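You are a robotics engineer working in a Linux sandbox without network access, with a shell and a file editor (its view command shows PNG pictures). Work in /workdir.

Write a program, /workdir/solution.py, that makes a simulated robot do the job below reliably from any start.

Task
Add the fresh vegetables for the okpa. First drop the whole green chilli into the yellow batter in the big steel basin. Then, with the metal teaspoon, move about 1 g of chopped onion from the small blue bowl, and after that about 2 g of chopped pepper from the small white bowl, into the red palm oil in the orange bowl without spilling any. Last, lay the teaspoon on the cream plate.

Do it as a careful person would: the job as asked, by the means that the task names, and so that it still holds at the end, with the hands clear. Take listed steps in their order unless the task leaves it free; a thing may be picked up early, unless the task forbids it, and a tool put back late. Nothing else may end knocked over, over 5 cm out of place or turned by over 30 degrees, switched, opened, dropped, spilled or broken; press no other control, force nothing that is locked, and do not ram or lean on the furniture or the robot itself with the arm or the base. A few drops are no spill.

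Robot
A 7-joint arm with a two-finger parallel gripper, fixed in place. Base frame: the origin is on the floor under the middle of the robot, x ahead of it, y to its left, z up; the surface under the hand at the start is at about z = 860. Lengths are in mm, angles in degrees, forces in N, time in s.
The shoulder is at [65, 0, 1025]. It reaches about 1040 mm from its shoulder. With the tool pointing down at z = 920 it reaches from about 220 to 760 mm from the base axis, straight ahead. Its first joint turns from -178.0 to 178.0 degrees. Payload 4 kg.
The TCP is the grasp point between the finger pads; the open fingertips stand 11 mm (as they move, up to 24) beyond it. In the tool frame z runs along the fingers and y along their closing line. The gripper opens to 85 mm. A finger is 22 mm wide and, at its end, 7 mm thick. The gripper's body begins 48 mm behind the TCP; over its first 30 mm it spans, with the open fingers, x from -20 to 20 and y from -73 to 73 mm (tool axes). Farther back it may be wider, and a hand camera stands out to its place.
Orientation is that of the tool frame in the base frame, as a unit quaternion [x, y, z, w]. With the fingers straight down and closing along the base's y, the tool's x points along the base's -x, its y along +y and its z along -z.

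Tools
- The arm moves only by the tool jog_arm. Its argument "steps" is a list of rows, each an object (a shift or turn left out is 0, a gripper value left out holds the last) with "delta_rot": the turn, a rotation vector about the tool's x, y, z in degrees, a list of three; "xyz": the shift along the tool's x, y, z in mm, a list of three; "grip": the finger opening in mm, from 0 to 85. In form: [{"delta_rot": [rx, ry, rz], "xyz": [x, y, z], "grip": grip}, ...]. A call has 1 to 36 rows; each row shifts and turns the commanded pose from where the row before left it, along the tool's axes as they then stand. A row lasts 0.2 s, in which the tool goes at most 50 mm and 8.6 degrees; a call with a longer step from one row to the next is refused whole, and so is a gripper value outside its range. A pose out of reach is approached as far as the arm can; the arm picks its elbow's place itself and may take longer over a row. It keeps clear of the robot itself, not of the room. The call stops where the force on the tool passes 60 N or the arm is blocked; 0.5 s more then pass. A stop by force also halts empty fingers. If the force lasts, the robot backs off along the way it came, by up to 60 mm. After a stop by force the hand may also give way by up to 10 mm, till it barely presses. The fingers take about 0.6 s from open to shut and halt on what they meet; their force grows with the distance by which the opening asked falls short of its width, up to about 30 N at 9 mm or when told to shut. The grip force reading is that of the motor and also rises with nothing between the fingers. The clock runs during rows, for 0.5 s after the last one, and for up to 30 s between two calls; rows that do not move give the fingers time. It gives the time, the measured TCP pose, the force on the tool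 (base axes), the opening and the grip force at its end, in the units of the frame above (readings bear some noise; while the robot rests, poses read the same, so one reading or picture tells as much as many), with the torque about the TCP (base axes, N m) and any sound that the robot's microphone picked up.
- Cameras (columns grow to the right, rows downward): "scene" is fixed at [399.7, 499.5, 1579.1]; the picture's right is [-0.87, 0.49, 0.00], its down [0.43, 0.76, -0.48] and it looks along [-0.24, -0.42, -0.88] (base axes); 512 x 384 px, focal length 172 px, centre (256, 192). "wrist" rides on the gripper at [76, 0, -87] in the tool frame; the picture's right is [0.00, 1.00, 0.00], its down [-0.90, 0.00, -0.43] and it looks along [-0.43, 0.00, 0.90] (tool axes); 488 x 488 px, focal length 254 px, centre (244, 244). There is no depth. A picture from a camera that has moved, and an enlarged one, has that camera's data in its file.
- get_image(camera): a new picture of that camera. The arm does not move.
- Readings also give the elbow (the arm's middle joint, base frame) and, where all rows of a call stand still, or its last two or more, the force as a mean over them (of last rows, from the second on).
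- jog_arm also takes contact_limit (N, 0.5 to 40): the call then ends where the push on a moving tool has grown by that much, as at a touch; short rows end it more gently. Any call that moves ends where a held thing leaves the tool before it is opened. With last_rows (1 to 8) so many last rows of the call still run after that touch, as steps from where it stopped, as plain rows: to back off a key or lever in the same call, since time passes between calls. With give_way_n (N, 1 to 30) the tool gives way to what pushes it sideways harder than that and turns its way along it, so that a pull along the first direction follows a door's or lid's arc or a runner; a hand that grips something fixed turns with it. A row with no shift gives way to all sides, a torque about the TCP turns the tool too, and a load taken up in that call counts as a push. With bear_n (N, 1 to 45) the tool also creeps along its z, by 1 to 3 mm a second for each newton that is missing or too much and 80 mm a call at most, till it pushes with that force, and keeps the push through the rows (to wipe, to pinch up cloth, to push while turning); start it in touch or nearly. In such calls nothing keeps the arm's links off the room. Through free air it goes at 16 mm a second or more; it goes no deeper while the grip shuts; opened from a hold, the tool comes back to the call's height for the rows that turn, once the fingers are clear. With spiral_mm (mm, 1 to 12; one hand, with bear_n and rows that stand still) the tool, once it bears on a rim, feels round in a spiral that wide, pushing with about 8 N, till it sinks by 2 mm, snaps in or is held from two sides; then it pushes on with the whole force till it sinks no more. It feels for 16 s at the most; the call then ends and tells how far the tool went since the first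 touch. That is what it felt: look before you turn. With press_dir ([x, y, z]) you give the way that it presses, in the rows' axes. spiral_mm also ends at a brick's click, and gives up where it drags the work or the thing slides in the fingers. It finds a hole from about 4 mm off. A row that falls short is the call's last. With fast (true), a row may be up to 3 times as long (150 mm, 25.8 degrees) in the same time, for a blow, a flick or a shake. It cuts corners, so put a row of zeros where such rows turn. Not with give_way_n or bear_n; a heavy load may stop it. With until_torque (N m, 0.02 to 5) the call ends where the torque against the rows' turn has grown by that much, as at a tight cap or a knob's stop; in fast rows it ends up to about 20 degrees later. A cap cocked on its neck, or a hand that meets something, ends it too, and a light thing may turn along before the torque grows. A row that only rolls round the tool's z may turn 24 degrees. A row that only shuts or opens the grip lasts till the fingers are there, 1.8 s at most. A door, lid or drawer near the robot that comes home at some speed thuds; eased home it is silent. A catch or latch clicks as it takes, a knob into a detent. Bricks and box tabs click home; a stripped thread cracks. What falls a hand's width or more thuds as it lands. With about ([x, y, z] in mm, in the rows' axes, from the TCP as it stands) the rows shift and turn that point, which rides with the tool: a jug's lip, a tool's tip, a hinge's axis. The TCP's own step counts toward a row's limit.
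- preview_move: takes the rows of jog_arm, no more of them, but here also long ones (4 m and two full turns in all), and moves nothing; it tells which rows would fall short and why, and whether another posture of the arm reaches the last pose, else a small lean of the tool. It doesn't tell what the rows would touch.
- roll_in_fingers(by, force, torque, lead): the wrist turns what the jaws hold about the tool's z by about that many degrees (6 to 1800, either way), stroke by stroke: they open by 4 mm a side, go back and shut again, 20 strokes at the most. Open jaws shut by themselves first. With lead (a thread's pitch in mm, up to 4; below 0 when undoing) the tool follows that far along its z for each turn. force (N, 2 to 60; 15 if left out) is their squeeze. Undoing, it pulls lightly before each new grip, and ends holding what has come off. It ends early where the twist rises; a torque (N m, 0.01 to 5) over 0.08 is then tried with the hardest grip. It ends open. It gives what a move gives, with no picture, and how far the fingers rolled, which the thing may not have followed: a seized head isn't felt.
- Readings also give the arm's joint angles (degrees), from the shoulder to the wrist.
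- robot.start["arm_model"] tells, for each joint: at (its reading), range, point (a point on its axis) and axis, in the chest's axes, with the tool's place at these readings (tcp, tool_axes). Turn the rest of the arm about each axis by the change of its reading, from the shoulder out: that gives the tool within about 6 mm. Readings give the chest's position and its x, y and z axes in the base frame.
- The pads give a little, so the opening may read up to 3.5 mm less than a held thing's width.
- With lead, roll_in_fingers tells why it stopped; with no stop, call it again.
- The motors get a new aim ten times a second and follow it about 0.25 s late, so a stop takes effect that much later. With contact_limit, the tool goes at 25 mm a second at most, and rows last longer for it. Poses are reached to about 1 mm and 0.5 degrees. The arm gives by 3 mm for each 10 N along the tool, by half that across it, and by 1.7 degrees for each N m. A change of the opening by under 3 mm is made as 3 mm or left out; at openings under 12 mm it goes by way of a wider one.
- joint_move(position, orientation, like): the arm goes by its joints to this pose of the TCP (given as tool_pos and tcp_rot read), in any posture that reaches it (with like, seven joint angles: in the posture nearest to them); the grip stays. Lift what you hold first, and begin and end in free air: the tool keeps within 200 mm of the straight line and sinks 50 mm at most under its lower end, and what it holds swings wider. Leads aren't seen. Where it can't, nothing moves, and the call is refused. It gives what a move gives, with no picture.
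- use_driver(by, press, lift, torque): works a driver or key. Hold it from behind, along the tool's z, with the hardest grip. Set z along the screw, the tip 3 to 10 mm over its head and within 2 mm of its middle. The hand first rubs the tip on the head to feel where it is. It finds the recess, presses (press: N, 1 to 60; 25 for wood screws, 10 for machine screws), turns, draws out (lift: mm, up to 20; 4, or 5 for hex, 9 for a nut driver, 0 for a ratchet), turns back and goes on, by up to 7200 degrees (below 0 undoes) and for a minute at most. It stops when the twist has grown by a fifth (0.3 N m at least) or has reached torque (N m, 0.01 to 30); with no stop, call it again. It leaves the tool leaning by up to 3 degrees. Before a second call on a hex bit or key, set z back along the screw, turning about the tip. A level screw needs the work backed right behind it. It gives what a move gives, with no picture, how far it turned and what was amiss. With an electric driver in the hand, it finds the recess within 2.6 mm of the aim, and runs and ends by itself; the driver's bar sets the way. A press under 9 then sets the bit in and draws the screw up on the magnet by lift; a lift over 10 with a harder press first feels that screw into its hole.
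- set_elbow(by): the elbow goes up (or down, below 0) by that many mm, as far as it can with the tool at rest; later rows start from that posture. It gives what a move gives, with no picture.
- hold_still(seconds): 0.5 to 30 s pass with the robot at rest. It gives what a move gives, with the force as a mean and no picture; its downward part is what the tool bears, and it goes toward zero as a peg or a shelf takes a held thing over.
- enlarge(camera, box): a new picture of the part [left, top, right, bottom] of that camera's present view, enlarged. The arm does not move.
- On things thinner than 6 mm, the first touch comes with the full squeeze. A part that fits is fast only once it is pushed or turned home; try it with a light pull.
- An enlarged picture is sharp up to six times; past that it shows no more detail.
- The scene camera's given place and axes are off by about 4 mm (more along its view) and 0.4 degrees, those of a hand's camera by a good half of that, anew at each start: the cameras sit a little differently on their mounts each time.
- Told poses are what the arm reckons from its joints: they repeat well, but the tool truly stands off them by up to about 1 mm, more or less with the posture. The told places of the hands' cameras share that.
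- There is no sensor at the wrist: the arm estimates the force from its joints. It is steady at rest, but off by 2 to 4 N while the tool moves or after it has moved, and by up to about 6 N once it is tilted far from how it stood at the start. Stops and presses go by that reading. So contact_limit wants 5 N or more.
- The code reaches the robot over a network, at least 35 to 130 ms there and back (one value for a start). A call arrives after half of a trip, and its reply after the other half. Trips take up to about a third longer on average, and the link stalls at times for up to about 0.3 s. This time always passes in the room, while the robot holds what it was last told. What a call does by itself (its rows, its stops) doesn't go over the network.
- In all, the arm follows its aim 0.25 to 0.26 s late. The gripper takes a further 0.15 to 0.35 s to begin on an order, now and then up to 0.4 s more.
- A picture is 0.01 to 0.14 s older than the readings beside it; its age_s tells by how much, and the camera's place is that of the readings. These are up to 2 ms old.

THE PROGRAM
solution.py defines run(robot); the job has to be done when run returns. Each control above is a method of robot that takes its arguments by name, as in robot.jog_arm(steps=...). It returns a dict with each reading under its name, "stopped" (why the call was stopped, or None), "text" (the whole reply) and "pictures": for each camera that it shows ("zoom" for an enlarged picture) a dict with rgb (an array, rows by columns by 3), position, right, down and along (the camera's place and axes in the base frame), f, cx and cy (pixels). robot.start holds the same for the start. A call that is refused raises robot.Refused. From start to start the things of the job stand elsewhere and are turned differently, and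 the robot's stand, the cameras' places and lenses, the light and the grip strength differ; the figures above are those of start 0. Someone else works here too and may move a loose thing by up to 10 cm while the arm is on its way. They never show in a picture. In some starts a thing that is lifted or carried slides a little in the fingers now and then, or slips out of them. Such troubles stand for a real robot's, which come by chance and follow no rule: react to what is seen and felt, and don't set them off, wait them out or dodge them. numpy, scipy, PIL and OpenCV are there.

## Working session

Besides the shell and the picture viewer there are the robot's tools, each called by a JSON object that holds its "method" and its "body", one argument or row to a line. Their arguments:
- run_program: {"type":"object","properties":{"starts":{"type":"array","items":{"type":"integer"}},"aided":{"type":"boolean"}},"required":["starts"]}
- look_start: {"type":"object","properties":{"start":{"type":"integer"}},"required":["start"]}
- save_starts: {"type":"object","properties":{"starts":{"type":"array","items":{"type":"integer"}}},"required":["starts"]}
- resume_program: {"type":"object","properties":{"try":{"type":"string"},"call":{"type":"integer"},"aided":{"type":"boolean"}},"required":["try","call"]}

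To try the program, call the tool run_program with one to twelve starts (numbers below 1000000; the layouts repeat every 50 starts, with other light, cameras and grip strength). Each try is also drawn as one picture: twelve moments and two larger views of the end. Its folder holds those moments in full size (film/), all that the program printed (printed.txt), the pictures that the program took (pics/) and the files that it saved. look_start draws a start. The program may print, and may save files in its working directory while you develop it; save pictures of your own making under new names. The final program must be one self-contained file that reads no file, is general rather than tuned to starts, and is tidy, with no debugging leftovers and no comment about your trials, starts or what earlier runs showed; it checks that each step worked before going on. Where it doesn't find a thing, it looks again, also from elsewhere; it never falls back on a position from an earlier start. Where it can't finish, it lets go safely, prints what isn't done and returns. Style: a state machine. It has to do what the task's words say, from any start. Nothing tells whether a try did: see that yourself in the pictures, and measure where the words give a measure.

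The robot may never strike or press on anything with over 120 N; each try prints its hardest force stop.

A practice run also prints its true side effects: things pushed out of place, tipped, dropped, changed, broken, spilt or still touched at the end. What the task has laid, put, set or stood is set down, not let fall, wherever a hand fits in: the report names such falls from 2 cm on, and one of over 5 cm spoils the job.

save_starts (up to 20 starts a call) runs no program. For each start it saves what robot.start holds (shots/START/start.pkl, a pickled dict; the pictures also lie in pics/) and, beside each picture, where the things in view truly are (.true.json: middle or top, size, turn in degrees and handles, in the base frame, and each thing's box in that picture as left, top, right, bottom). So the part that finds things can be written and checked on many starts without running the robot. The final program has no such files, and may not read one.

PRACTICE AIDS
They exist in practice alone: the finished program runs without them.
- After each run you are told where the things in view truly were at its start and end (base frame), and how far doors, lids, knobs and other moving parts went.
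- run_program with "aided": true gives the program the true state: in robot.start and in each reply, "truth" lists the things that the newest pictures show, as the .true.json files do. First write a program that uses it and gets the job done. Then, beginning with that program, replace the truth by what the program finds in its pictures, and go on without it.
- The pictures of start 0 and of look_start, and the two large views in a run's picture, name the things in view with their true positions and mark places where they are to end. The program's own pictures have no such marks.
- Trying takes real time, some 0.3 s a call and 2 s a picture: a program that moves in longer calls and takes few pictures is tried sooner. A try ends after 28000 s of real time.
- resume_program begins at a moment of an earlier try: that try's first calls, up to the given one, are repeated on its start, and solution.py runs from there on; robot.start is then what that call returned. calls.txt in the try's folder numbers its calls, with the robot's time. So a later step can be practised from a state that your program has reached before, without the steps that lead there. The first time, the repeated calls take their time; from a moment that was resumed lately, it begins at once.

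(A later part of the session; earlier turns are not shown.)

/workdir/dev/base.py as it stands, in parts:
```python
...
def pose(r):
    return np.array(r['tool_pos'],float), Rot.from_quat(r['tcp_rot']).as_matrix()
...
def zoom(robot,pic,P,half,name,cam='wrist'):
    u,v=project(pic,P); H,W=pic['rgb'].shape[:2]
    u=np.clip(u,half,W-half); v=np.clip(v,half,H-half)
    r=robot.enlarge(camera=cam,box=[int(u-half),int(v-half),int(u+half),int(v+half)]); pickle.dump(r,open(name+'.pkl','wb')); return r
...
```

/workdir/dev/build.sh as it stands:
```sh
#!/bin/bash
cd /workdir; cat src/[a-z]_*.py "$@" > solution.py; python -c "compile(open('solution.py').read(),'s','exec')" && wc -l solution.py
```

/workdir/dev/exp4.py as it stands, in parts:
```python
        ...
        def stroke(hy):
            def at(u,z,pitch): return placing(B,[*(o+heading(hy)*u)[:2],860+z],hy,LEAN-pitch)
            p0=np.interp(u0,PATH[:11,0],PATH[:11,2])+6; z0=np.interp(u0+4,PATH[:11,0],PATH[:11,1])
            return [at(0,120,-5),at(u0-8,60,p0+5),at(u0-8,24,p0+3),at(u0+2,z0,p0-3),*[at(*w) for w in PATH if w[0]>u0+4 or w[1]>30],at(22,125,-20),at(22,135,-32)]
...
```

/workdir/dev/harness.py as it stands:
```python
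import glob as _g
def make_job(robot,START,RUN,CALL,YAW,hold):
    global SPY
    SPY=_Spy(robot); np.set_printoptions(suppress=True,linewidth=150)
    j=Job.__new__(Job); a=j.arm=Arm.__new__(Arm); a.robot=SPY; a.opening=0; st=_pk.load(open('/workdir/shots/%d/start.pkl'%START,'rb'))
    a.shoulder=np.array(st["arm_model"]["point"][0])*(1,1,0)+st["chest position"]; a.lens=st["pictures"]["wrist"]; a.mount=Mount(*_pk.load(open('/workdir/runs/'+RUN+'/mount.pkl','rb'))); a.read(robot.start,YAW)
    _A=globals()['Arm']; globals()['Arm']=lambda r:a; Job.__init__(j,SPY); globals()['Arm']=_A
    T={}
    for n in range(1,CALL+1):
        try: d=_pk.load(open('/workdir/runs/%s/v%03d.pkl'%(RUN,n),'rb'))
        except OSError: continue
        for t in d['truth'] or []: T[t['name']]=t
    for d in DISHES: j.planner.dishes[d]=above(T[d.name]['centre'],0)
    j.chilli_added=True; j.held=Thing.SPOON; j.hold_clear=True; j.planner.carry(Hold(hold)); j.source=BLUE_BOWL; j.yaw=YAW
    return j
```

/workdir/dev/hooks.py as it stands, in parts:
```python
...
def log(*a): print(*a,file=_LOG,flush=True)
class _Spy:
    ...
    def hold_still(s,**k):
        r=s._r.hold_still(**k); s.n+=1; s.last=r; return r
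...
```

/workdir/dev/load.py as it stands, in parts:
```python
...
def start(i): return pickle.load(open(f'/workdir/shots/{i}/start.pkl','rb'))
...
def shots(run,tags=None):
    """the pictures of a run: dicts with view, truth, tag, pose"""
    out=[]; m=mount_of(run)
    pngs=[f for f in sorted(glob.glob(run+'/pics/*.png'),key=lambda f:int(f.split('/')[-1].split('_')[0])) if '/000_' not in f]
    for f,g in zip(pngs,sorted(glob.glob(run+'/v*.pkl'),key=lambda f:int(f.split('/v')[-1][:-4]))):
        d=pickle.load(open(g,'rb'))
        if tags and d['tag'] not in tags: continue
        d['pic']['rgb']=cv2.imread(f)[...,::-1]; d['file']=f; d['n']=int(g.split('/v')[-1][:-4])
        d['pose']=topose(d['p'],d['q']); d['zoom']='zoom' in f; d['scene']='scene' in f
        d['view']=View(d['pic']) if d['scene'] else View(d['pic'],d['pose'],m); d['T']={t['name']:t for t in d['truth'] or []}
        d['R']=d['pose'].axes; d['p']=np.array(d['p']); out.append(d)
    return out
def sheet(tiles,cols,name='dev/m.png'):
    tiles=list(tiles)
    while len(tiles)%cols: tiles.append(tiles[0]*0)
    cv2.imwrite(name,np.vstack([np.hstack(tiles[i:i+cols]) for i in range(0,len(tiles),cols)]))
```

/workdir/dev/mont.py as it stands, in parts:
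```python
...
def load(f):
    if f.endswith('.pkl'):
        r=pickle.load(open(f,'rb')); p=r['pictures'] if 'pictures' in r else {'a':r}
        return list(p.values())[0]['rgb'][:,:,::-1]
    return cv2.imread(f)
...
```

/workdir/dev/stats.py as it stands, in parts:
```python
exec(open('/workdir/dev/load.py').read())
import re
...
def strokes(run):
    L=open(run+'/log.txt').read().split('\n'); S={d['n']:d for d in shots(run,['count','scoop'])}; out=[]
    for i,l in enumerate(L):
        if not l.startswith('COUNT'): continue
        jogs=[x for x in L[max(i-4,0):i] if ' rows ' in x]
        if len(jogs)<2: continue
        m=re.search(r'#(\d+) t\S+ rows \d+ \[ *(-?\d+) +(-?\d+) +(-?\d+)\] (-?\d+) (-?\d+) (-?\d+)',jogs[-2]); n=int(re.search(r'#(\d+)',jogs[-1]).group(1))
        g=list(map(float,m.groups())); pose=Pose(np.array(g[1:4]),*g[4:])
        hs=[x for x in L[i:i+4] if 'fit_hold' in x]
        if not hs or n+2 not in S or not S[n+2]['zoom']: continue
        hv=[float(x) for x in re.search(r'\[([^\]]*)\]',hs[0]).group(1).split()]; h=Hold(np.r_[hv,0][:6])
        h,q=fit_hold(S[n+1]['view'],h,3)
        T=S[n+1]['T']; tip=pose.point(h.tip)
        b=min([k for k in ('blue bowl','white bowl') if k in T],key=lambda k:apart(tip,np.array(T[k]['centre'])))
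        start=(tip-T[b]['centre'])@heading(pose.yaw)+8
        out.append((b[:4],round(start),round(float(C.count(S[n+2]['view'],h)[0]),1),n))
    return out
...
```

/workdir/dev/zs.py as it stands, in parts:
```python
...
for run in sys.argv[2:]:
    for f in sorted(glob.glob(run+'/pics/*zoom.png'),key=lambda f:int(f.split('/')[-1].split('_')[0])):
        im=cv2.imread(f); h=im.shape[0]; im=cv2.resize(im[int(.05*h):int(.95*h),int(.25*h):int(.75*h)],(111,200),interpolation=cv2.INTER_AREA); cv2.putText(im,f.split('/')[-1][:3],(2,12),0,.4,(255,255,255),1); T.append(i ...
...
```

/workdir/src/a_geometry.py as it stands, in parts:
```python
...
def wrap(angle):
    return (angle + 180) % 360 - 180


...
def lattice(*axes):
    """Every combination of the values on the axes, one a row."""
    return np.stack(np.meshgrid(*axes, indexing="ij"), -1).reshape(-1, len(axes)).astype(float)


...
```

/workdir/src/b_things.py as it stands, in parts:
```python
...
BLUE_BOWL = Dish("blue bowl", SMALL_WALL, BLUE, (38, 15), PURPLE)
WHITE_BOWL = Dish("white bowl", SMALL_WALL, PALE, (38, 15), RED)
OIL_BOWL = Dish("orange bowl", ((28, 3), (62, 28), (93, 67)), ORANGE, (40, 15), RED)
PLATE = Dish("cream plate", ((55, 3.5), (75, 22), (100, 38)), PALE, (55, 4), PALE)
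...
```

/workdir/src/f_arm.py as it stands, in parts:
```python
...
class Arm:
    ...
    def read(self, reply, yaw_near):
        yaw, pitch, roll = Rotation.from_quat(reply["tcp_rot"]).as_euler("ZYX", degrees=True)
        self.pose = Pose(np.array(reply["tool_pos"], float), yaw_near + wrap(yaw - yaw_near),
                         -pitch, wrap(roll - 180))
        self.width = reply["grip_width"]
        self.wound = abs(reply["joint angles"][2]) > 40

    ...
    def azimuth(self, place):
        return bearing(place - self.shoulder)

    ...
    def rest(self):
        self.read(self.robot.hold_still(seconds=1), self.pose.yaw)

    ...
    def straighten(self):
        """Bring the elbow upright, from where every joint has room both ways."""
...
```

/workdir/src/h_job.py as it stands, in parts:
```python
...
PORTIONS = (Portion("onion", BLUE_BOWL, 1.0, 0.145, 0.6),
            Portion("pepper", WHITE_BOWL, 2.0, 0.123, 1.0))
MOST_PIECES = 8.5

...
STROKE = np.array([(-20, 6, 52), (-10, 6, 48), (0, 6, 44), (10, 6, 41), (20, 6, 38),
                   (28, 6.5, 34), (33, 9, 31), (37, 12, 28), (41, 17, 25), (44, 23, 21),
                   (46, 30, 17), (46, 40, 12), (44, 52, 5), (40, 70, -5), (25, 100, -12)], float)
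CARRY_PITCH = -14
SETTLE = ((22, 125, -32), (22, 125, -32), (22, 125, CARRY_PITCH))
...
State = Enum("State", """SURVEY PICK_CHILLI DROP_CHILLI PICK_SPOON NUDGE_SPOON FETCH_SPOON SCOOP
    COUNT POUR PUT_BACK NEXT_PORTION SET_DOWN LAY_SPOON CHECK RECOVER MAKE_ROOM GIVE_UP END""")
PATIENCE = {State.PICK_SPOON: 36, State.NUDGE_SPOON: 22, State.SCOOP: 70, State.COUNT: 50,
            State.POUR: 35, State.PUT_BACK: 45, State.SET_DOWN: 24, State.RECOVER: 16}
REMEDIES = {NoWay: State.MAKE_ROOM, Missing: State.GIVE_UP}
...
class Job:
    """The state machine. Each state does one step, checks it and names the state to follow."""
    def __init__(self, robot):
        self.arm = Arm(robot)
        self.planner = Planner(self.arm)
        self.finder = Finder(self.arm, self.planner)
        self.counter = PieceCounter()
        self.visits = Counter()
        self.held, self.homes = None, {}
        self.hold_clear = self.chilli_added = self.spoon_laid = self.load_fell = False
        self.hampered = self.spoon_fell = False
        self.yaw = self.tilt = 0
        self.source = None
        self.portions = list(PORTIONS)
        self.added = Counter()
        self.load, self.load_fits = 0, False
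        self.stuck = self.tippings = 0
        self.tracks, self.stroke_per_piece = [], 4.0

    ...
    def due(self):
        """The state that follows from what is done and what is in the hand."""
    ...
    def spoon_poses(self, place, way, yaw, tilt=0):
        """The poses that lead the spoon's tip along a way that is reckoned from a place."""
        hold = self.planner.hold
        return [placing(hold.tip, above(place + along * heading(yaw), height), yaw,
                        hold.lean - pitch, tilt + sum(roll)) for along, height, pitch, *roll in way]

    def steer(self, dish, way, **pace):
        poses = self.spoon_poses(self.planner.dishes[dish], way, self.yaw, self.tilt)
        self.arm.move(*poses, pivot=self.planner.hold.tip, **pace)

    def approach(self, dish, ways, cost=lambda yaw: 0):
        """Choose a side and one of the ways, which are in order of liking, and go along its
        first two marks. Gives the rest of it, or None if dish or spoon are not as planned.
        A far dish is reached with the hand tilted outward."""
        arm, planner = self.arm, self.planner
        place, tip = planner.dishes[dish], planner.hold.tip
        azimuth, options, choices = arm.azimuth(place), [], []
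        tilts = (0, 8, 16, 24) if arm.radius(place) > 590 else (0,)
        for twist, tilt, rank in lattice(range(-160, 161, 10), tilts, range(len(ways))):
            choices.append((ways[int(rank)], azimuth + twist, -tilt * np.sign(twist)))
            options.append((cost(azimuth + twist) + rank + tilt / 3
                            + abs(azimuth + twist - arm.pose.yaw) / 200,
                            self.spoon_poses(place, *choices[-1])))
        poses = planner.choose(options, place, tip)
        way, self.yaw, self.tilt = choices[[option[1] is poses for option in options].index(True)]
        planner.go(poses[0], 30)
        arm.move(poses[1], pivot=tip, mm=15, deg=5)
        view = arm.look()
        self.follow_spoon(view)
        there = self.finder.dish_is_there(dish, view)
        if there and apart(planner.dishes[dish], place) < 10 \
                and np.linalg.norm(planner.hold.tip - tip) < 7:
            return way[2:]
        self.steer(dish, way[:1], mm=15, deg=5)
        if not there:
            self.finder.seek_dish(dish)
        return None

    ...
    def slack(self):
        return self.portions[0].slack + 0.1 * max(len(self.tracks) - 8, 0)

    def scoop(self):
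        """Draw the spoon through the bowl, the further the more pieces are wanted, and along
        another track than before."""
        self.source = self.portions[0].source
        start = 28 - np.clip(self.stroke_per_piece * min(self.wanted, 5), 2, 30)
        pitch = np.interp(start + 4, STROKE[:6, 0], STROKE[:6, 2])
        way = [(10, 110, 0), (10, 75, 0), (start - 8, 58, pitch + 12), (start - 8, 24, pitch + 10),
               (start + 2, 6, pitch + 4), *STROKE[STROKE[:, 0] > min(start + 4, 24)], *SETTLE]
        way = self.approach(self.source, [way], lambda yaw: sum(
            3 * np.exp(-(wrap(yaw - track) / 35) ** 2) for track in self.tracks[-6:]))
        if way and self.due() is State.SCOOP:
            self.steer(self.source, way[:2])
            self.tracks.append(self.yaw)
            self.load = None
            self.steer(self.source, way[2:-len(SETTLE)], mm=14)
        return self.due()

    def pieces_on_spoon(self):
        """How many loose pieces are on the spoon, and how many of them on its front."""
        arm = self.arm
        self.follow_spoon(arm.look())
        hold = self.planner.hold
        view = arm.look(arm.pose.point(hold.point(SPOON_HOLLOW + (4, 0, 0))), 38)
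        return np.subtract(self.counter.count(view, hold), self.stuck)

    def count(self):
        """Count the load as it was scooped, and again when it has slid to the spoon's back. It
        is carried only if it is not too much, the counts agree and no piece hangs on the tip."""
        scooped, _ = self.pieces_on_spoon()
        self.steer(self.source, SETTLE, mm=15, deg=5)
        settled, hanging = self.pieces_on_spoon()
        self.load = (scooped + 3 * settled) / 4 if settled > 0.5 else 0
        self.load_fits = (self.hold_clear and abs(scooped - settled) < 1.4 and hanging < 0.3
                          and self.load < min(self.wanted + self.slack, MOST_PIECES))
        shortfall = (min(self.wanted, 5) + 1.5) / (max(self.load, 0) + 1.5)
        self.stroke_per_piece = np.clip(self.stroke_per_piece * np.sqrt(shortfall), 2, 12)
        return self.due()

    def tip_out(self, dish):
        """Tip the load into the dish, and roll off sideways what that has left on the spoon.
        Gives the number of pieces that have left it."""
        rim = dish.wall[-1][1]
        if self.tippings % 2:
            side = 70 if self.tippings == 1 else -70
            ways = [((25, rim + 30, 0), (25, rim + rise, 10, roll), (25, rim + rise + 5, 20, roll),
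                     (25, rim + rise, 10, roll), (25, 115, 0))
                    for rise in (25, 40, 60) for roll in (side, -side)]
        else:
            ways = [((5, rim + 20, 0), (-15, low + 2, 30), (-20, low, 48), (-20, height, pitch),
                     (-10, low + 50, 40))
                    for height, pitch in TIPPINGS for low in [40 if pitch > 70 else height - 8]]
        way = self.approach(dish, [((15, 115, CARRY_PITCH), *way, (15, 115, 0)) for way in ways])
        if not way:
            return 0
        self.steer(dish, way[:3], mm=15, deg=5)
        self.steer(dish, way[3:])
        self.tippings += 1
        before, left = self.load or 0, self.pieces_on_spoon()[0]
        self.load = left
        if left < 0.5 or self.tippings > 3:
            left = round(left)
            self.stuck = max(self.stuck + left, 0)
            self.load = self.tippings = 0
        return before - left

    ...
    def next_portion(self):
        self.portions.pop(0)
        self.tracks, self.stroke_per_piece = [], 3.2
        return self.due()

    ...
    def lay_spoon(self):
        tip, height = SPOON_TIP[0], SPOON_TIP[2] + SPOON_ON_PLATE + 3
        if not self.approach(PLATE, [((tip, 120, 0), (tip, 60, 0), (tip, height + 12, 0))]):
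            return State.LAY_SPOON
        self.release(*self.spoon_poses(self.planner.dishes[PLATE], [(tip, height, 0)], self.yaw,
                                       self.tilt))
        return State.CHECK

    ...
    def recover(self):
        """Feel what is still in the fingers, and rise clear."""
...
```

{"method": "resume_program", "body": {
  "try": "089_start2",
  "call": 91
}}

```text
start 2: the program ran to its end; ended at 281 s after 78 calls; force stops 0; side effects: spilled 2 ml, and the words allow no drop; teaspoon is still touched; something was spilt; picture: runs/092_start2/film.png
truly, at the start (base frame, mm): chilli pepper middle [297.0, 407.0, 866.0], turned -172.0 degrees; steel basin middle [627.0, 643.0, 910.0], turned -146.0 degrees; teaspoon middle [387.0, 86.0, 867.0], turned -168.0 degrees; blue bowl middle [184.0, 634.0, 884.0], turned 24.0 degrees; orange bowl middle [559.0, 219.0, 893.0], turned -45.0 degrees; white bowl middle [431.0, 361.0, 884.0], turned -45.0 degrees; cream plate middle [678.0, -37.0, 879.0], turned -57.0 degrees
truly, at the end (base frame, mm): steel basin middle [627.0, 643.0, 910.0], turned -146.0 degrees; teaspoon middle [435.0, 305.0, 975.0], turned 94.0 degrees; blue bowl middle [187.0, 633.0, 884.0], turned 23.0 degrees; orange bowl middle [559.0, 219.0, 893.0], turned -45.0 degrees; white bowl middle [431.0, 361.0, 884.0], turned -45.0 degrees; cream plate middle [678.0, -37.0, 879.0], turned -57.0 degrees; aluminium kettle middle [836.0, 239.0, 986.0], turned 116.0 degrees; kettle lid middle [854.0, 203.0, 1004.0], turned 116.0 degrees
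-55:0.0 94:0.0 -15:0.0 94:1.9 -55:3.3 94:2.4 -15:2.0 94:3.1
```

```bash
cd /workdir && cat > dev/res11.py <<'EOF'
def trial(j,D,yaws,start=11,mm=14,deg=8,stroke=STROKE,back=True,depth=6):
    a=j.arm
    pitch=np.interp(start+4,stroke[:6,0],stroke[:6,2]); stroke=stroke.copy(); stroke[:,1]=np.maximum(stroke[:,1],depth)
    way=[(10,110,0),(10,75,0),(start-8,58,pitch+12),(start-8,24,pitch+10),(start+2,depth,pitch+4),*stroke[stroke[:,0]>min(start+4,24)],*SETTLE]
    w=None
    while not w: w=j.approach(D,[way],lambda y:abs(wrap(y-yaws))/5)
    j.steer(D,w[:2]); j.steer(D,w[2:-3],mm=mm,deg=deg); yaw=j.yaw
    a.rest(); n=j.pieces_on_spoon()
    if n[0]>.5 and back:
        j.steer(D,[(5,69,0),(-15,42,30),(-20,40,48),(-20,48,62),(-10,90,40),(15,115,0)],mm=20,deg=6)
    return '%d:%.1f'%(yaw,n[0])
def setup(robot):
    j=make_job(robot,2,'089_start2',250,Rotation.from_quat(robot.start['tcp_rot']).as_euler('ZYX',degrees=True)[0],[55,0,30,12.5,0,0])
    j.arm.pose=j.arm.pose._replace(yaw=j.arm.azimuth(j.arm.pose.p)+wrap(j.arm.pose.yaw-j.arm.azimuth(j.arm.pose.p)-robot.start['joint angles'][6])+robot.start['joint angles'][6])
    j.planner.dishes[WHITE_BOWL]=np.array([431.,361,860]); j.planner.dishes[BLUE_BOWL]=np.array([184.,634,860])
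    return j
def three(j,**k): print(k,' '.join(trial(j,WHITE_BOWL,y,**k) for y in (-55,94,-15)))
def wait(j,s):
    for _ in range(int(s//30)): j.arm.robot.hold_still(seconds=30)
def run(robot):
    j=setup(robot)
    q=open('/workdir/dev/queue.txt').read().split('\n'); open('/workdir/dev/queue.txt','w').write('\n'.join(q[1:])); print(q[0]); exec(q[0])
EOF
cat > dev/queue.txt <<'EOF'
wait(j,90); three(j)
three(j,start=22)
three(j,depth=10)
EOF
dev/build.sh dev/hooks.py dev/harness.py dev/res11.py
```

```text
1715 solution.py
```

{"method": "resume_program", "body": {
  "try": "089_start2",
  "call": 91
}}

```text
start 2: the program ran to its end; ended at 285 s after 33 calls; force stops 0; side effects: teaspoon is still touched; picture: runs/093_start2/film.png
truly, at the start (base frame, mm): chilli pepper middle [297.0, 407.0, 866.0], turned -172.0 degrees; steel basin middle [627.0, 643.0, 910.0], turned -146.0 degrees; teaspoon middle [387.0, 86.0, 867.0], turned -168.0 degrees; blue bowl middle [184.0, 634.0, 884.0], turned 24.0 degrees; orange bowl middle [559.0, 219.0, 893.0], turned -45.0 degrees; white bowl middle [431.0, 361.0, 884.0], turned -45.0 degrees; cream plate middle [678.0, -37.0, 879.0], turned -57.0 degrees
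truly, at the end (base frame, mm): steel basin middle [627.0, 643.0, 910.0], turned -146.0 degrees; teaspoon middle [378.0, 377.0, 975.0], turned -16.0 degrees; blue bowl middle [187.0, 633.0, 884.0], turned 23.0 degrees; orange bowl middle [559.0, 219.0, 893.0], turned -45.0 degrees; white bowl middle [431.0, 361.0, 884.0], turned -45.0 degrees; cream plate middle [678.0, -37.0, 879.0], turned -57.0 degrees; small green bowl middle [311.0, 750.0, 878.0], turned -45.0 degrees
wait(j,90); three(j)
{} -55:7.1 94:0.0 -15:8.5
```

{"method": "resume_program", "body": {
  "try": "089_start2",
  "call": 91
}}

```text
start 2: the program ran to its end; ended at 199 s after 31 calls; force stops 0; side effects: teaspoon is still touched; picture: runs/094_start2/film.png
truly, at the start (base frame, mm): chilli pepper middle [297.0, 407.0, 866.0], turned -172.0 degrees; steel basin middle [627.0, 643.0, 910.0], turned -146.0 degrees; teaspoon middle [387.0, 86.0, 867.0], turned -168.0 degrees; blue bowl middle [184.0, 634.0, 884.0], turned 24.0 degrees; orange bowl middle [559.0, 219.0, 893.0], turned -45.0 degrees; white bowl middle [431.0, 361.0, 884.0], turned -45.0 degrees; cream plate middle [678.0, -37.0, 879.0], turned -57.0 degrees
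truly, at the end (base frame, mm): steel basin middle [627.0, 643.0, 910.0], turned -146.0 degrees; teaspoon middle [377.0, 376.0, 976.0], turned -16.0 degrees; blue bowl middle [187.0, 633.0, 884.0], turned 23.0 degrees; orange bowl middle [559.0, 219.0, 893.0], turned -45.0 degrees; white bowl middle [431.0, 361.0, 884.0], turned -45.0 degrees; cream plate middle [678.0, -37.0, 879.0], turned -57.0 degrees; small green bowl middle [311.0, 750.0, 878.0], turned -45.0 degrees
three(j,start=22)
{'start': 22} -55:2.0 94:4.2 -15:2.0
```

{"method": "resume_program", "body": {
  "try": "089_start2",
  "call": 91
}}

```text
start 2: the program ran to its end; ended at 199 s after 31 calls; force stops 0; side effects: teaspoon is still touched; picture: runs/095_start2/film.png
truly, at the start (base frame, mm): chilli pepper middle [297.0, 407.0, 866.0], turned -172.0 degrees; steel basin middle [627.0, 643.0, 910.0], turned -146.0 degrees; teaspoon middle [387.0, 86.0, 867.0], turned -168.0 degrees; blue bowl middle [184.0, 634.0, 884.0], turned 24.0 degrees; orange bowl middle [559.0, 219.0, 893.0], turned -45.0 degrees; white bowl middle [431.0, 361.0, 884.0], turned -45.0 degrees; cream plate middle [678.0, -37.0, 879.0], turned -57.0 degrees
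truly, at the end (base frame, mm): steel basin middle [627.0, 643.0, 910.0], turned -146.0 degrees; teaspoon middle [378.0, 376.0, 976.0], turned -16.0 degrees; blue bowl middle [187.0, 633.0, 884.0], turned 23.0 degrees; orange bowl middle [559.0, 219.0, 893.0], turned -45.0 degrees; white bowl middle [431.0, 361.0, 884.0], turned -45.0 degrees; cream plate middle [678.0, -37.0, 879.0], turned -57.0 degrees; small green bowl middle [311.0, 750.0, 878.0], turned -45.0 degrees
three(j,depth=10)
{'depth': 10} -55:3.8 94:6.3 -15:2.0
```

```bash
cd /workdir && python - <<'EOF'
exec(open('/workdir/dev/load.py').read())
T=[]
def add(f,t):
    im=cv2.imread(f); h=im.shape[0]; im=cv2.resize(im[int(.1*h):int(.92*h),int(.25*h):int(.75*h)],(158,260),interpolation=cv2.INTER_AREA); cv2.putText(im,t,(2,12),0,.4,(0,255,255),1); T.append(im)
def zs(run): return sorted(glob.glob('runs/'+run+'/pics/*zoom.png'),key=lambda f:int(f.split('/')[-1].split('_')[0]))
for f in zs('091_start2')[-8:]: add(f,'pre')
for f in zs('092_start2')[-5:]+zs('093_start2')[-3:]: add(f,'post')
for f in zs('094_start2')[-3:]+zs('095_start2')[-3:]+zs('085_start2')[-1:]+zs('086_start2')[-1:]: add(f,'post')
sheet(T,8)
EOF
```

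```text
(no output)
```

View /workdir/dev/m.png

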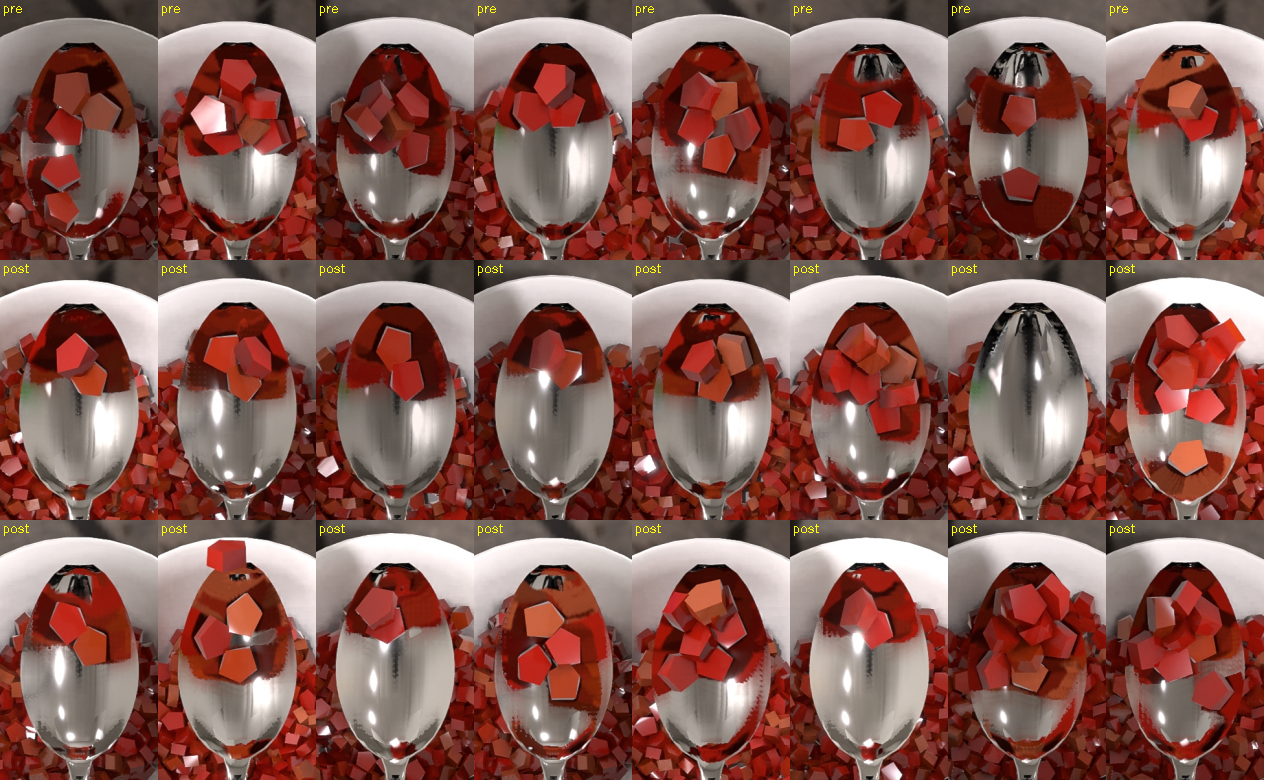

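```bash
cd /workdir && cat >> dev/res11.py <<'EOF'
def setup(robot):
    s=57 if robot.start['t']>155 else 2
    j=make_job(robot,s%50,'089_start%d'%s,250,Rotation.from_quat(robot.start['tcp_rot']).as_euler('ZYX',degrees=True)[0],[55,0,30,12.5,0,0])
    j.arm.pose=j.arm.pose._replace(yaw=j.arm.azimuth(j.arm.pose.p)+wrap(j.arm.pose.yaw-j.arm.azimuth(j.arm.pose.p)-robot.start['joint angles'][6])+robot.start['joint angles'][6])
    j.arm.lens=_pk.load(open('/workdir/shots/%d/start.pkl'%s,'rb'))["pictures"]["wrist"]
    return j
def slices(j,yaws,starts,**k):
    for y in yaws:
        out=[]
        for s in starts:
            try:
                if j.arm.wound: j.arm.straighten()
                r=trial(j,WHITE_BOWL,y,start=s,back=False,**k); out.append('%d>%s'%(s,r))
                if float(r.split(':')[1])>.5:
                    while not j.approach(OIL_BOWL,[((15,115,-14),(5,87,0),(-20,48,76))]): pass
                    j.steer(OIL_BOWL,((-15,42,30),(-20,40,48),(-20,48,70),(-10,90,40),(15,115,0)),mm=25,deg=7)
            except Trouble as t: print(t); j.recover()
        print(' '.join(out))
EOF
cat > dev/queue.txt <<'EOF'
slices(j,(-55,94,-15),(25,21,17,13,9,5,1))
slices(j,(-61,98,148),(25,21,17,13,9,5,1))
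EOF
dev/build.sh dev/hooks.py dev/harness.py dev/res11.py; ls shots | tr '\n' ' '
```

```text
1733 solution.py
0 1 10 11 12 13 14 15 16 17 18 19 2 20 21 22 23 24 25 26 27 28 29 3 30 31 32 33 34 4 5 6 7 8 9 
```

{"method": "save_starts", "body": {
  "starts": [57]
}}

```text
shots/57: start.pkl, pics/000_scene.true.json, pics/000_wrist.true.json
```

{"method": "resume_program", "body": {
  "try": "089_start2",
  "call": 91
}}

```text
start 2: the program ran to its end; ended at 553 s after 261 calls; force stops 0; side effects: teaspoon is still touched; picture: runs/097_start2/film.png
truly, at the start (base frame, mm): chilli pepper middle [297.0, 407.0, 866.0], turned -172.0 degrees; steel basin middle [627.0, 643.0, 910.0], turned -146.0 degrees; teaspoon middle [387.0, 86.0, 867.0], turned -168.0 degrees; blue bowl middle [184.0, 634.0, 884.0], turned 24.0 degrees; orange bowl middle [559.0, 219.0, 893.0], turned -45.0 degrees; white bowl middle [431.0, 361.0, 884.0], turned -45.0 degrees; cream plate middle [678.0, -37.0, 879.0], turned -57.0 degrees
truly, at the end (base frame, mm): steel basin middle [627.0, 643.0, 910.0], turned -146.0 degrees; teaspoon middle [529.0, 267.0, 975.0], turned -56.0 degrees; blue bowl middle [187.0, 633.0, 884.0], turned 23.0 degrees; orange bowl middle [559.0, 219.0, 893.0], turned -45.0 degrees; white bowl middle [432.0, 360.0, 884.0], turned -45.0 degrees; cream plate middle [678.0, -37.0, 879.0], turned -57.0 degrees; aluminium kettle middle [836.0, 239.0, 986.0], turned 116.0 degrees; kettle lid middle [854.0, 203.0, 1004.0], turned 116.0 degrees
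slices(j,(-55,94,-15),(25,21,17,13,9,5,1))
25>-56:1.0 21>-55:3.7 17>-55:1.0 13>-55:0.0 9>-55:0.0 5>-55:0.0 1>-56:1.0
25>94:4.6 21>94:0.0 17>94:1.9 13>94:0.0 9>94:1.0 5>94:1.1 1>94:0.0
25>-15:1.5 21>-15:2.3 17>-15:0.0 13>-15:1.9 9>-15:1.1 5>-15:0.0 1>-16:1.0
```

{"method": "resume_program", "body": {
  "try": "089_start57",
  "call": 110
}}

```text
start 57: the program ran to its end; ended at 630 s after 268 calls; force stops 0; side effects: teaspoon is still touched; picture: runs/098_start57/film.png
truly, at the start (base frame, mm): chilli pepper middle [328.0, 604.0, 866.0], turned 77.0 degrees; steel basin middle [708.0, 526.0, 910.0], turned -45.0 degrees; teaspoon middle [277.0, 242.0, 867.0], turned 142.0 degrees; blue bowl middle [310.0, 419.0, 884.0], turned 97.0 degrees; orange bowl middle [559.0, 122.0, 893.0], turned 39.0 degrees; white bowl middle [482.0, 331.0, 884.0], turned -117.0 degrees; cream plate middle [738.0, -17.0, 879.0], turned -42.0 degrees; wooden stirring stick middle [71.0, 608.0, 866.0], turned -45.0 degrees
truly, at the end (base frame, mm): steel basin middle [708.0, 526.0, 910.0], turned -45.0 degrees; teaspoon middle [520.0, 308.0, 946.0], turned 148.0 degrees; blue bowl middle [310.0, 419.0, 884.0], turned 97.0 degrees; orange bowl middle [559.0, 122.0, 893.0], turned 39.0 degrees; white bowl middle [482.0, 331.0, 884.0], turned -117.0 degrees; cream plate middle [738.0, -17.0, 879.0], turned -42.0 degrees; aluminium kettle middle [907.0, 239.0, 986.0], turned 116.0 degrees; kettle lid middle [925.0, 202.0, 1004.0], turned 116.0 degrees
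truly, parts that move: top counter drawer slides from 0 (shut) to 475 (open) mm: 0 at the start, 0 to 0 on the way, 0 at the end; second counter drawer slides from 0 (shut) to 475 (open) mm: 0 at the start, 0 to 0 on the way, 0 at the end
slices(j,(-61,98,148),(25,21,17,13,9,5,1))
25>-61:1.0 21>-61:1.0 17>-61:1.0 13>-61:1.8 9>-61:1.0 5>-61:1.6 1>-61:3.1
25>98:2.9 21>98:0.0 17>98:1.0 13>98:0.0 9>98:1.0 5>98:2.5 1>98:0.0
25>148:1.0 21>148:0.0 17>148:0.0 13>148:0.7 9>148:0.0 5>148:3.0 1>148:0.0
```

```bash
cd /workdir && cat > dev/zc.py <<'EOF'
exec(open('/workdir/dev/load.py').read())
import re
# usage: zc.py COLS MIN runs... ; zoom pictures with their counts (settled views of traced runs with -s)
T=[]; settled='-s' in sys.argv; args=[a for a in sys.argv[1:] if a!='-s']
for run in args[2:]:
    L=open(run+'/log.txt').read().split('\n')
    vs=sorted(int(g.split('/v')[-1][:-4]) for g in glob.glob(run+'/v*.pkl'))
    pngs=[f for f in sorted(glob.glob(run+'/pics/*.png'),key=lambda f:int(f.split('/')[-1].split('_')[0]))][-len(vs):]
    F=dict(zip(vs,pngs))
    for i,l in enumerate(L):
        m=re.match(r' +pieces #(\d+) \[ *([-\d.]+) +([-\d.]+)',l)
        if not m or float(m.group(2))<float(args[1]): continue
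        if settled and not L[i+1].startswith('POUR'): continue
        im=cv2.imread(F[int(m.group(1))]); h=im.shape[0]; im=cv2.resize(im[int(.12*h):int(.92*h),int(.28*h):int(.72*h)],(126,230),interpolation=cv2.INTER_AREA)
        cv2.putText(im,'%s %s'%(m.group(1),m.group(2)),(2,12),0,.42,(0,255,255),1); T.append(im)
sheet(T,min(len(T),int(args[0])))
EOF
python dev/zc.py 10 1.3 runs/097_start2 runs/098_start57
```

```text
Traceback (most recent call last):
  File "/workdir/dev/zc.py", line 16, in <module>
    sheet(T,min(len(T),int(args[0])))
    ~~~~~^^^^^^^^^^^^^^^^^^^^^^^^^^^^
  File "<string>", line 30, in sheet
ZeroDivisionError: integer modulo by zero
```

View /workdir/dev/m.png

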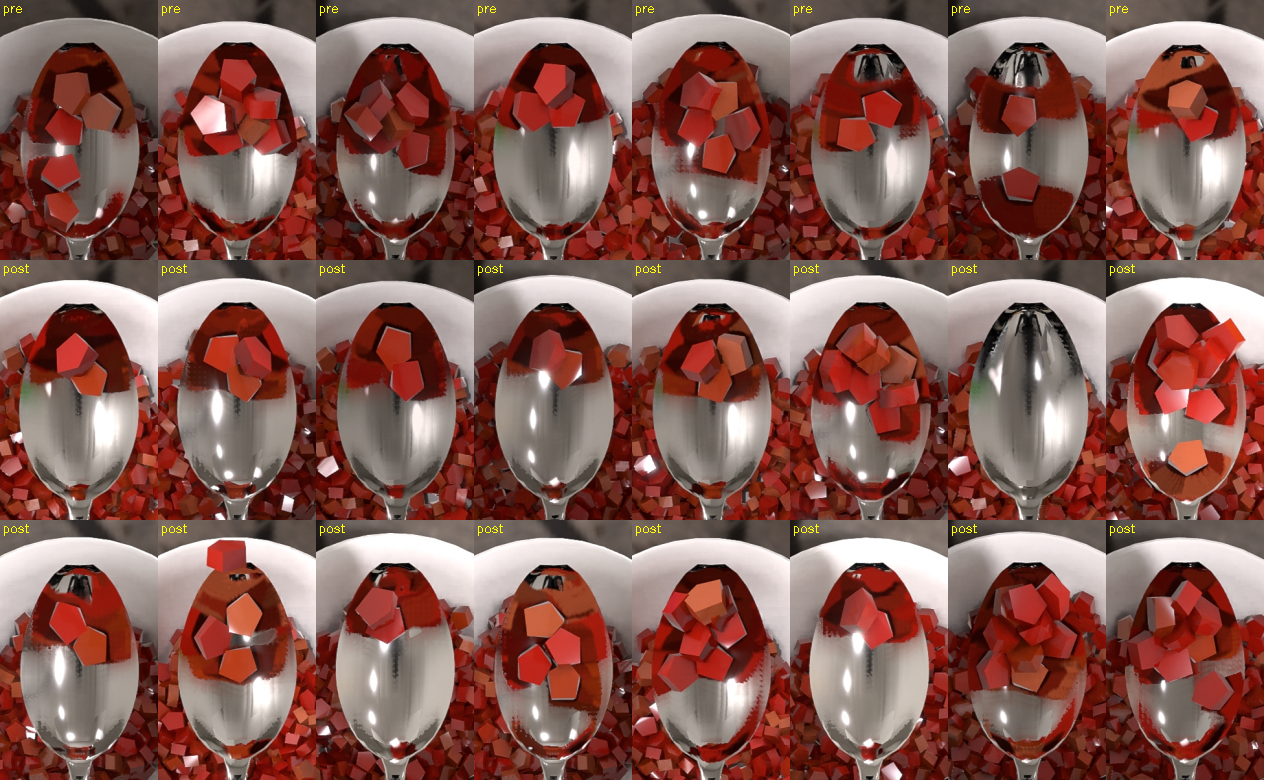

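```bash
cd /workdir && python dev/zc.py -s 10 1.3 runs/089_start*
```

```text
(no output)
```

View /workdir/dev/m.png

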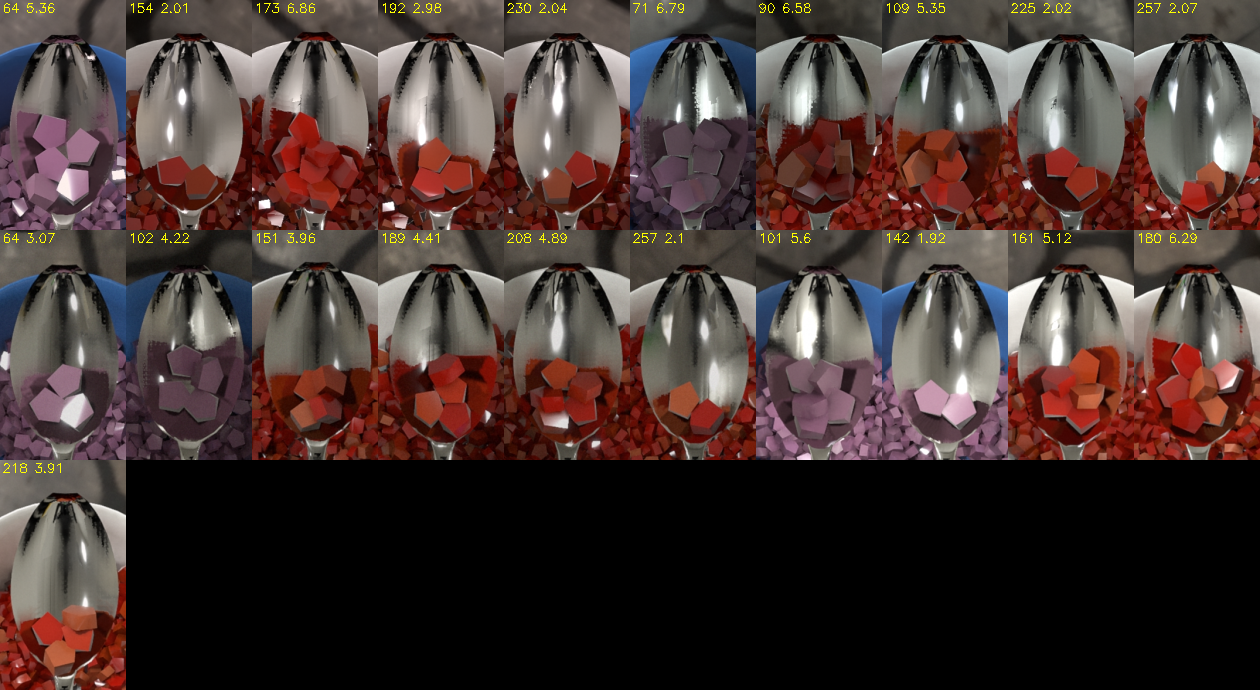

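```bash
cd /workdir && python - <<'EOF'
s=open('src/h_job.py').read()
def rep(a,b):
    global s
    assert s.count(a)==1,a
    s=s.replace(a,b)
rep('0.123, 1.0))\nMOST_PIECES = 8.5','0.123, 1.3))\nMOST_PIECES = 6.5')
rep("""PATIENCE = {State.PICK_SPOON: 36, State.NUDGE_SPOON: 22, State.SCOOP: 70, State.COUNT: 50,
            State.POUR: 35, State.PUT_BACK: 45,""","""PATIENCE = {State.PICK_SPOON: 36, State.NUDGE_SPOON: 22, State.SCOOP: 90, State.COUNT: 70,
            State.POUR: 45, State.PUT_BACK: 55,""")
rep("self.tracks, self.stroke_per_piece = [], 4.0","self.tracks = []")
rep("self.tracks, self.stroke_per_piece = [], 3.2","self.tracks = []")
rep('''    def approach(self, dish, ways, cost=lambda yaw: 0):
        """Choose a side and one of the ways, which are in order of liking, and go along its
        first two marks. Gives the rest of it, or None if dish or spoon are not as planned.
        A far dish is reached with the hand tilted outward."""''','''    def approach(self, dish, ways):
        """Choose a yaw and one of the (cost, way) pairs that ways gives for it, and go along its
        first two marks. Gives the rest of the way, or None if dish or spoon are not as planned.
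        A far dish is reached with the hand tilted outward."""''')
rep('''        for twist, tilt, rank in lattice(range(-160, 161, 10), tilts, range(len(ways))):
            choices.append((ways[int(rank)], azimuth + twist, -tilt * np.sign(twist)))
            options.append((cost(azimuth + twist) + rank + tilt / 3
                            + abs(azimuth + twist - arm.pose.yaw) / 200,
                            self.spoon_poses(place, *choices[-1])))
''','''        for yaw, tilt in lattice(azimuth + np.arange(-160, 161, 10), tilts):
            for cost, way in ways(yaw):
                choices.append((way, yaw, tilt * np.sign(azimuth - yaw)))
                options.append((cost + tilt / 3 + abs(yaw - arm.pose.yaw) / 200,
                                self.spoon_poses(place, *choices[-1])))
''')
rep("0.1 * max(len(self.tracks) - 8, 0)","0.1 * max(len(self.tracks) - 14, 0)")
a=s.index('    def scoop(self):'); b=s.index('        if way and self.due() is State.SCOOP')
s=s[:a]+'''    def strokes(self, yaw):
        """The stroke toward a yaw, with its cost. A heap does not stay on the spoon, so the
        stroke is short, and begins further from the wall only where its track is dug out."""
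        dug = sum(np.exp(-(wrap(yaw - track) / 18) ** 2) for track in self.tracks)
        start = max(28 - min(self.wanted, 3) * (1.5 + 3.2 * dug), -8)
        pitch = np.interp(start + 4, STROKE[:6, 0], STROKE[:6, 2])
        yield 3 * dug, [(10, 110, 0), (10, 75, 0), (start - 8, 58, pitch + 12),
                        (start - 8, 24, pitch + 10), (start + 2, 6, pitch + 4),
                        *STROKE[STROKE[:, 0] > start + 4], *SETTLE]

    def scoop(self):
        self.source = self.portions[0].source
        way = self.approach(self.source, self.strokes)
'''+s[b:]
rep("self.load = (scooped + 3 * settled) / 4 if settled > 0.5 else 0","self.load = round((scooped + 3 * settled) / 4) if settled > 0.5 else 0")
rep("""        shortfall = (min(self.wanted, 5) + 1.5) / (max(self.load, 0) + 1.5)
        self.stroke_per_piece = np.clip(self.stroke_per_piece * np.sqrt(shortfall), 2, 12)
""","")
rep("""        way = self.approach(dish, [((15, 115, CARRY_PITCH), *way, (15, 115, 0)) for way in ways])
""","""        ways = [((15, 115, CARRY_PITCH), *way, (15, 115, 0)) for way in ways]
        way = self.approach(dish, lambda yaw: enumerate(ways))
""")
rep("""        before, left = self.load or 0, self.pieces_on_spoon()[0]
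        self.load = left
        if left < 0.5 or self.tippings > 3:
            left = round(left)
""","""        before, left = self.load or 0, round(self.pieces_on_spoon()[0])
        self.load = left
        if left < 1 or self.tippings > 3:
""")
rep("""        if not self.approach(PLATE, [((tip, 120, 0), (tip, 60, 0), (tip, height + 12, 0))]):
""","""        way = (tip, 120, 0), (tip, 60, 0), (tip, height + 12, 0)
        if not self.approach(PLATE, lambda yaw: [(0, way)]):
""")
open('src/h_job.py','w').write(s)
EOF
cat >> dev/trace.py <<'EOF'
_steer=Job.steer
def _steer2(s,dish,way,**k):
    if k=={'mm':14}: log('    stroke',round(way[0][0]-2),round(s.yaw))
    return _steer(s,dish,way,**k)
Job.steer=_steer2
EOF
cat > dev/story.sh <<'EOF'
#!/bin/bash
grep -E "^[A-Z]|pieces|stopped|stroke" runs/$1/log.txt | sed -E 's/ load .*//; s/^ +pieces (#[0-9]+) \[ *([-0-9.]+) +([-0-9.]+) *\].*/\1=\2\/\3/; s/^ +stroke (\S+) (\S+)/<\1@\2>/; s/^ +(#[0-9]+).*(stopped[^;]{0,50}).*/[\1 \2]/' | tr '\n' ' ' | python -c "
import sys,re
s=sys.stdin.read()
s=re.sub(r'SCOOP <(\S+)> COUNT #\d+=(\S+)/\S+ #(\d+)=(\S+)/(\S+)',lambda m:'%s:%.1f,%.1f%s'%(m[1],abs(float(m[2])),abs(float(m[4])),'h'*(float(m[5])>=.3))+('#'+m[3])*(abs(float(m[2])-float(m[4]))>.8),s)
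s=re.sub(r' (POUR|PUT_BACK) #(\d+)=(\S+)/\S+',lambda m:'+-'[m[1]!='POUR']+('(left %s #%s)'%(m[3],m[2]))*(abs(float(m[3]))>.3),s)
print(s.replace('SURVEY PICK_CHILLI DROP_CHILLI ','').replace('_SPOON','').replace('NEXT_PORTION','||').replace('SET_DOWN PICK','regrip'))"
EOF
dev/story.sh 089_start55; dev/build.sh dev/hooks.py dev/trace.py
```

```text
PICK SCOOP COUNT #68=6.4/1.17 #71=6.79/0.+ || SCOOP COUNT #87=6.56/1.23 #90=6.58/0.01+ SCOOP COUNT #106=5.08/1.01 #109=5.35/0.+ SCOOP COUNT #125=5.72/1.12 #128=6.18/0.- SCOOP COUNT #144=3.25/0.82 #147=3.11/1.1- regrip RECOVER PICK NUDGE PICK SCOOP COUNT #222=1.94/0.41 #225=2.02/0.+ SCOOP COUNT #243=0.01/0.01 #246=0.01/0. SCOOP COUNT #254=2.01/0.43 #257=2.07/0.+ || LAY CHECK 
1719 solution.py
```

{"method": "run_program", "body": {
  "starts": [2,57,61,63],
  "aided": true
}}

```text
start 2: the program ran to its end; ended at 504 s after 344 calls; force stops 0; side effects: none; picture: runs/099_start2/film.png
truly, at the start (base frame, mm): chilli pepper middle [297.0, 407.0, 866.0], turned -172.0 degrees; steel basin middle [627.0, 643.0, 910.0], turned -146.0 degrees; teaspoon middle [387.0, 86.0, 867.0], turned -168.0 degrees; blue bowl middle [184.0, 634.0, 884.0], turned 24.0 degrees; orange bowl middle [559.0, 219.0, 893.0], turned -45.0 degrees; white bowl middle [431.0, 361.0, 884.0], turned -45.0 degrees; cream plate middle [678.0, -37.0, 879.0], turned -57.0 degrees
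truly, at the end (base frame, mm): steel basin middle [627.0, 643.0, 910.0], turned -146.0 degrees; teaspoon middle [679.0, -37.0, 877.0], turned -54.0 degrees; blue bowl middle [184.0, 634.0, 884.0], turned 24.0 degrees; orange bowl middle [559.0, 219.0, 893.0], turned -45.0 degrees; white bowl middle [431.0, 361.0, 884.0], turned -45.0 degrees; cream plate middle [678.0, -37.0, 879.0], turned -57.0 degrees; kettle lid middle [854.0, 203.0, 1004.0], turned 116.0 degrees; aluminium kettle middle [836.0, 239.0, 986.0], turned 116.0 degrees; pink spoon middle [824.0, -230.0, 867.0], turned -45.0 degrees
truly, parts that move: left counter cupboard door turns from 0 (shut) to 108 (open) degrees: 0 at the start, 0 to 0 on the way, 0 at the end
onion: about 1.01 g of 1 g in the oil
pepper: about 1.84 g of 2 g in the oil
Done.

start 57: the program ran to its end; ended at 412 s after 276 calls; force stops 0; side effects: none; picture: runs/099_start57/film.png
truly, at the start (base frame, mm): chilli pepper middle [328.0, 604.0, 866.0], turned 77.0 degrees; steel basin middle [708.0, 526.0, 910.0], turned -45.0 degrees; teaspoon middle [277.0, 242.0, 867.0], turned 142.0 degrees; blue bowl middle [310.0, 419.0, 884.0], turned 97.0 degrees; orange bowl middle [559.0, 122.0, 893.0], turned 39.0 degrees; white bowl middle [482.0, 331.0, 884.0], turned -117.0 degrees; cream plate middle [738.0, -17.0, 879.0], turned -42.0 degrees; wooden stirring stick middle [71.0, 608.0, 866.0], turned -45.0 degrees
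truly, at the end (base frame, mm): steel basin middle [708.0, 526.0, 910.0], turned -45.0 degrees; teaspoon middle [737.0, -15.0, 876.0], turned -65.0 degrees; blue bowl middle [309.0, 419.0, 884.0], turned 97.0 degrees; orange bowl middle [559.0, 122.0, 893.0], turned 39.0 degrees; white bowl middle [482.0, 331.0, 884.0], turned -117.0 degrees; cream plate middle [738.0, -17.0, 879.0], turned -42.0 degrees; kettle lid middle [925.0, 202.0, 1004.0], turned 116.0 degrees; aluminium kettle middle [907.0, 239.0, 986.0], turned 116.0 degrees
onion: about 1.01 g of 1 g in the oil
pepper: about 1.84 g of 2 g in the oil
Done.

start 61: the program ran to its end; ended at 506 s after 337 calls; force stops 0; side effects: none; picture: runs/099_start61/film.png
truly, at the start (base frame, mm): chilli pepper middle [199.0, 688.0, 866.0], turned 149.0 degrees; steel basin middle [674.0, 635.0, 910.0], turned -37.0 degrees; teaspoon middle [359.0, 178.0, 867.0], turned -29.0 degrees; blue bowl middle [244.0, 316.0, 884.0], turned 58.0 degrees; orange bowl middle [594.0, 255.0, 893.0], turned -45.0 degrees; white bowl middle [393.0, 423.0, 884.0], turned -76.0 degrees; cream plate middle [663.0, -30.0, 879.0], turned 104.0 degrees
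truly, at the end (base frame, mm): steel basin middle [674.0, 635.0, 910.0], turned -37.0 degrees; teaspoon middle [662.0, -30.0, 876.0], turned -53.0 degrees; blue bowl middle [244.0, 316.0, 884.0], turned 58.0 degrees; orange bowl middle [594.0, 255.0, 893.0], turned -45.0 degrees; white bowl middle [393.0, 423.0, 884.0], turned -76.0 degrees; cream plate middle [662.0, -30.0, 879.0], turned 104.0 degrees; kettle lid middle [889.0, 238.0, 1004.0], turned 116.0 degrees; aluminium kettle middle [871.0, 275.0, 986.0], turned 116.0 degrees; pink spoon middle [859.0, -194.0, 867.0], turned -45.0 degrees
truly, parts that move: top counter drawer slides from 0 (shut) to 475 (open) mm: 0 at the start, 0 to 0 on the way, 0 at the end
onion: about 1.01 g of 1 g in the oil
pepper: about 1.84 g of 2 g in the oil
Done.

start 63: the program ran to its end; ended at 439 s after 327 calls; force stops 0; side effects: none; picture: runs/099_start63/film.png
truly, at the start (base frame, mm): chilli pepper middle [526.0, 239.0, 866.0], turned -165.0 degrees; steel basin middle [870.0, -20.0, 910.0], turned 167.0 degrees; teaspoon middle [291.0, -212.0, 867.0], turned 1.0 degrees; blue bowl middle [336.0, -5.0, 884.0], turned -80.0 degrees; orange bowl middle [500.0, -290.0, 893.0], turned -90.0 degrees; white bowl middle [512.0, -115.0, 884.0], turned 88.0 degrees; cream plate middle [384.0, -553.0, 879.0], turned -31.0 degrees; wooden stirring stick middle [380.0, 380.0, 866.0], turned -90.0 degrees
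truly, at the end (base frame, mm): steel basin middle [870.0, -20.0, 910.0], turned 167.0 degrees; teaspoon middle [384.0, -553.0, 878.0], turned -110.0 degrees; orange bowl middle [500.0, -290.0, 893.0], turned -90.0 degrees; white bowl middle [513.0, -114.0, 884.0], turned 88.0 degrees; cream plate middle [384.0, -553.0, 879.0], turned -31.0 degrees; kettle lid middle [697.0, -511.0, 1004.0], turned 71.0 degrees; aluminium kettle middle [710.0, -472.0, 986.0], turned 71.0 degrees; pink spoon middle [370.0, -795.0, 867.0], turned -90.0 degrees
truly, parts that move: blender speed dial turns from 0 (shut) to 80 (open) degrees: 0 at the start, 0 to 0 on the way, 0 at the end
PICK_SPOON: the teaspoon is no longer under the fingers
POUR: the arm fell short of its aim
onion: about 1.01 g of 1 g in the oil
pepper: about 1.84 g of 2 g in the oil
Done.
```

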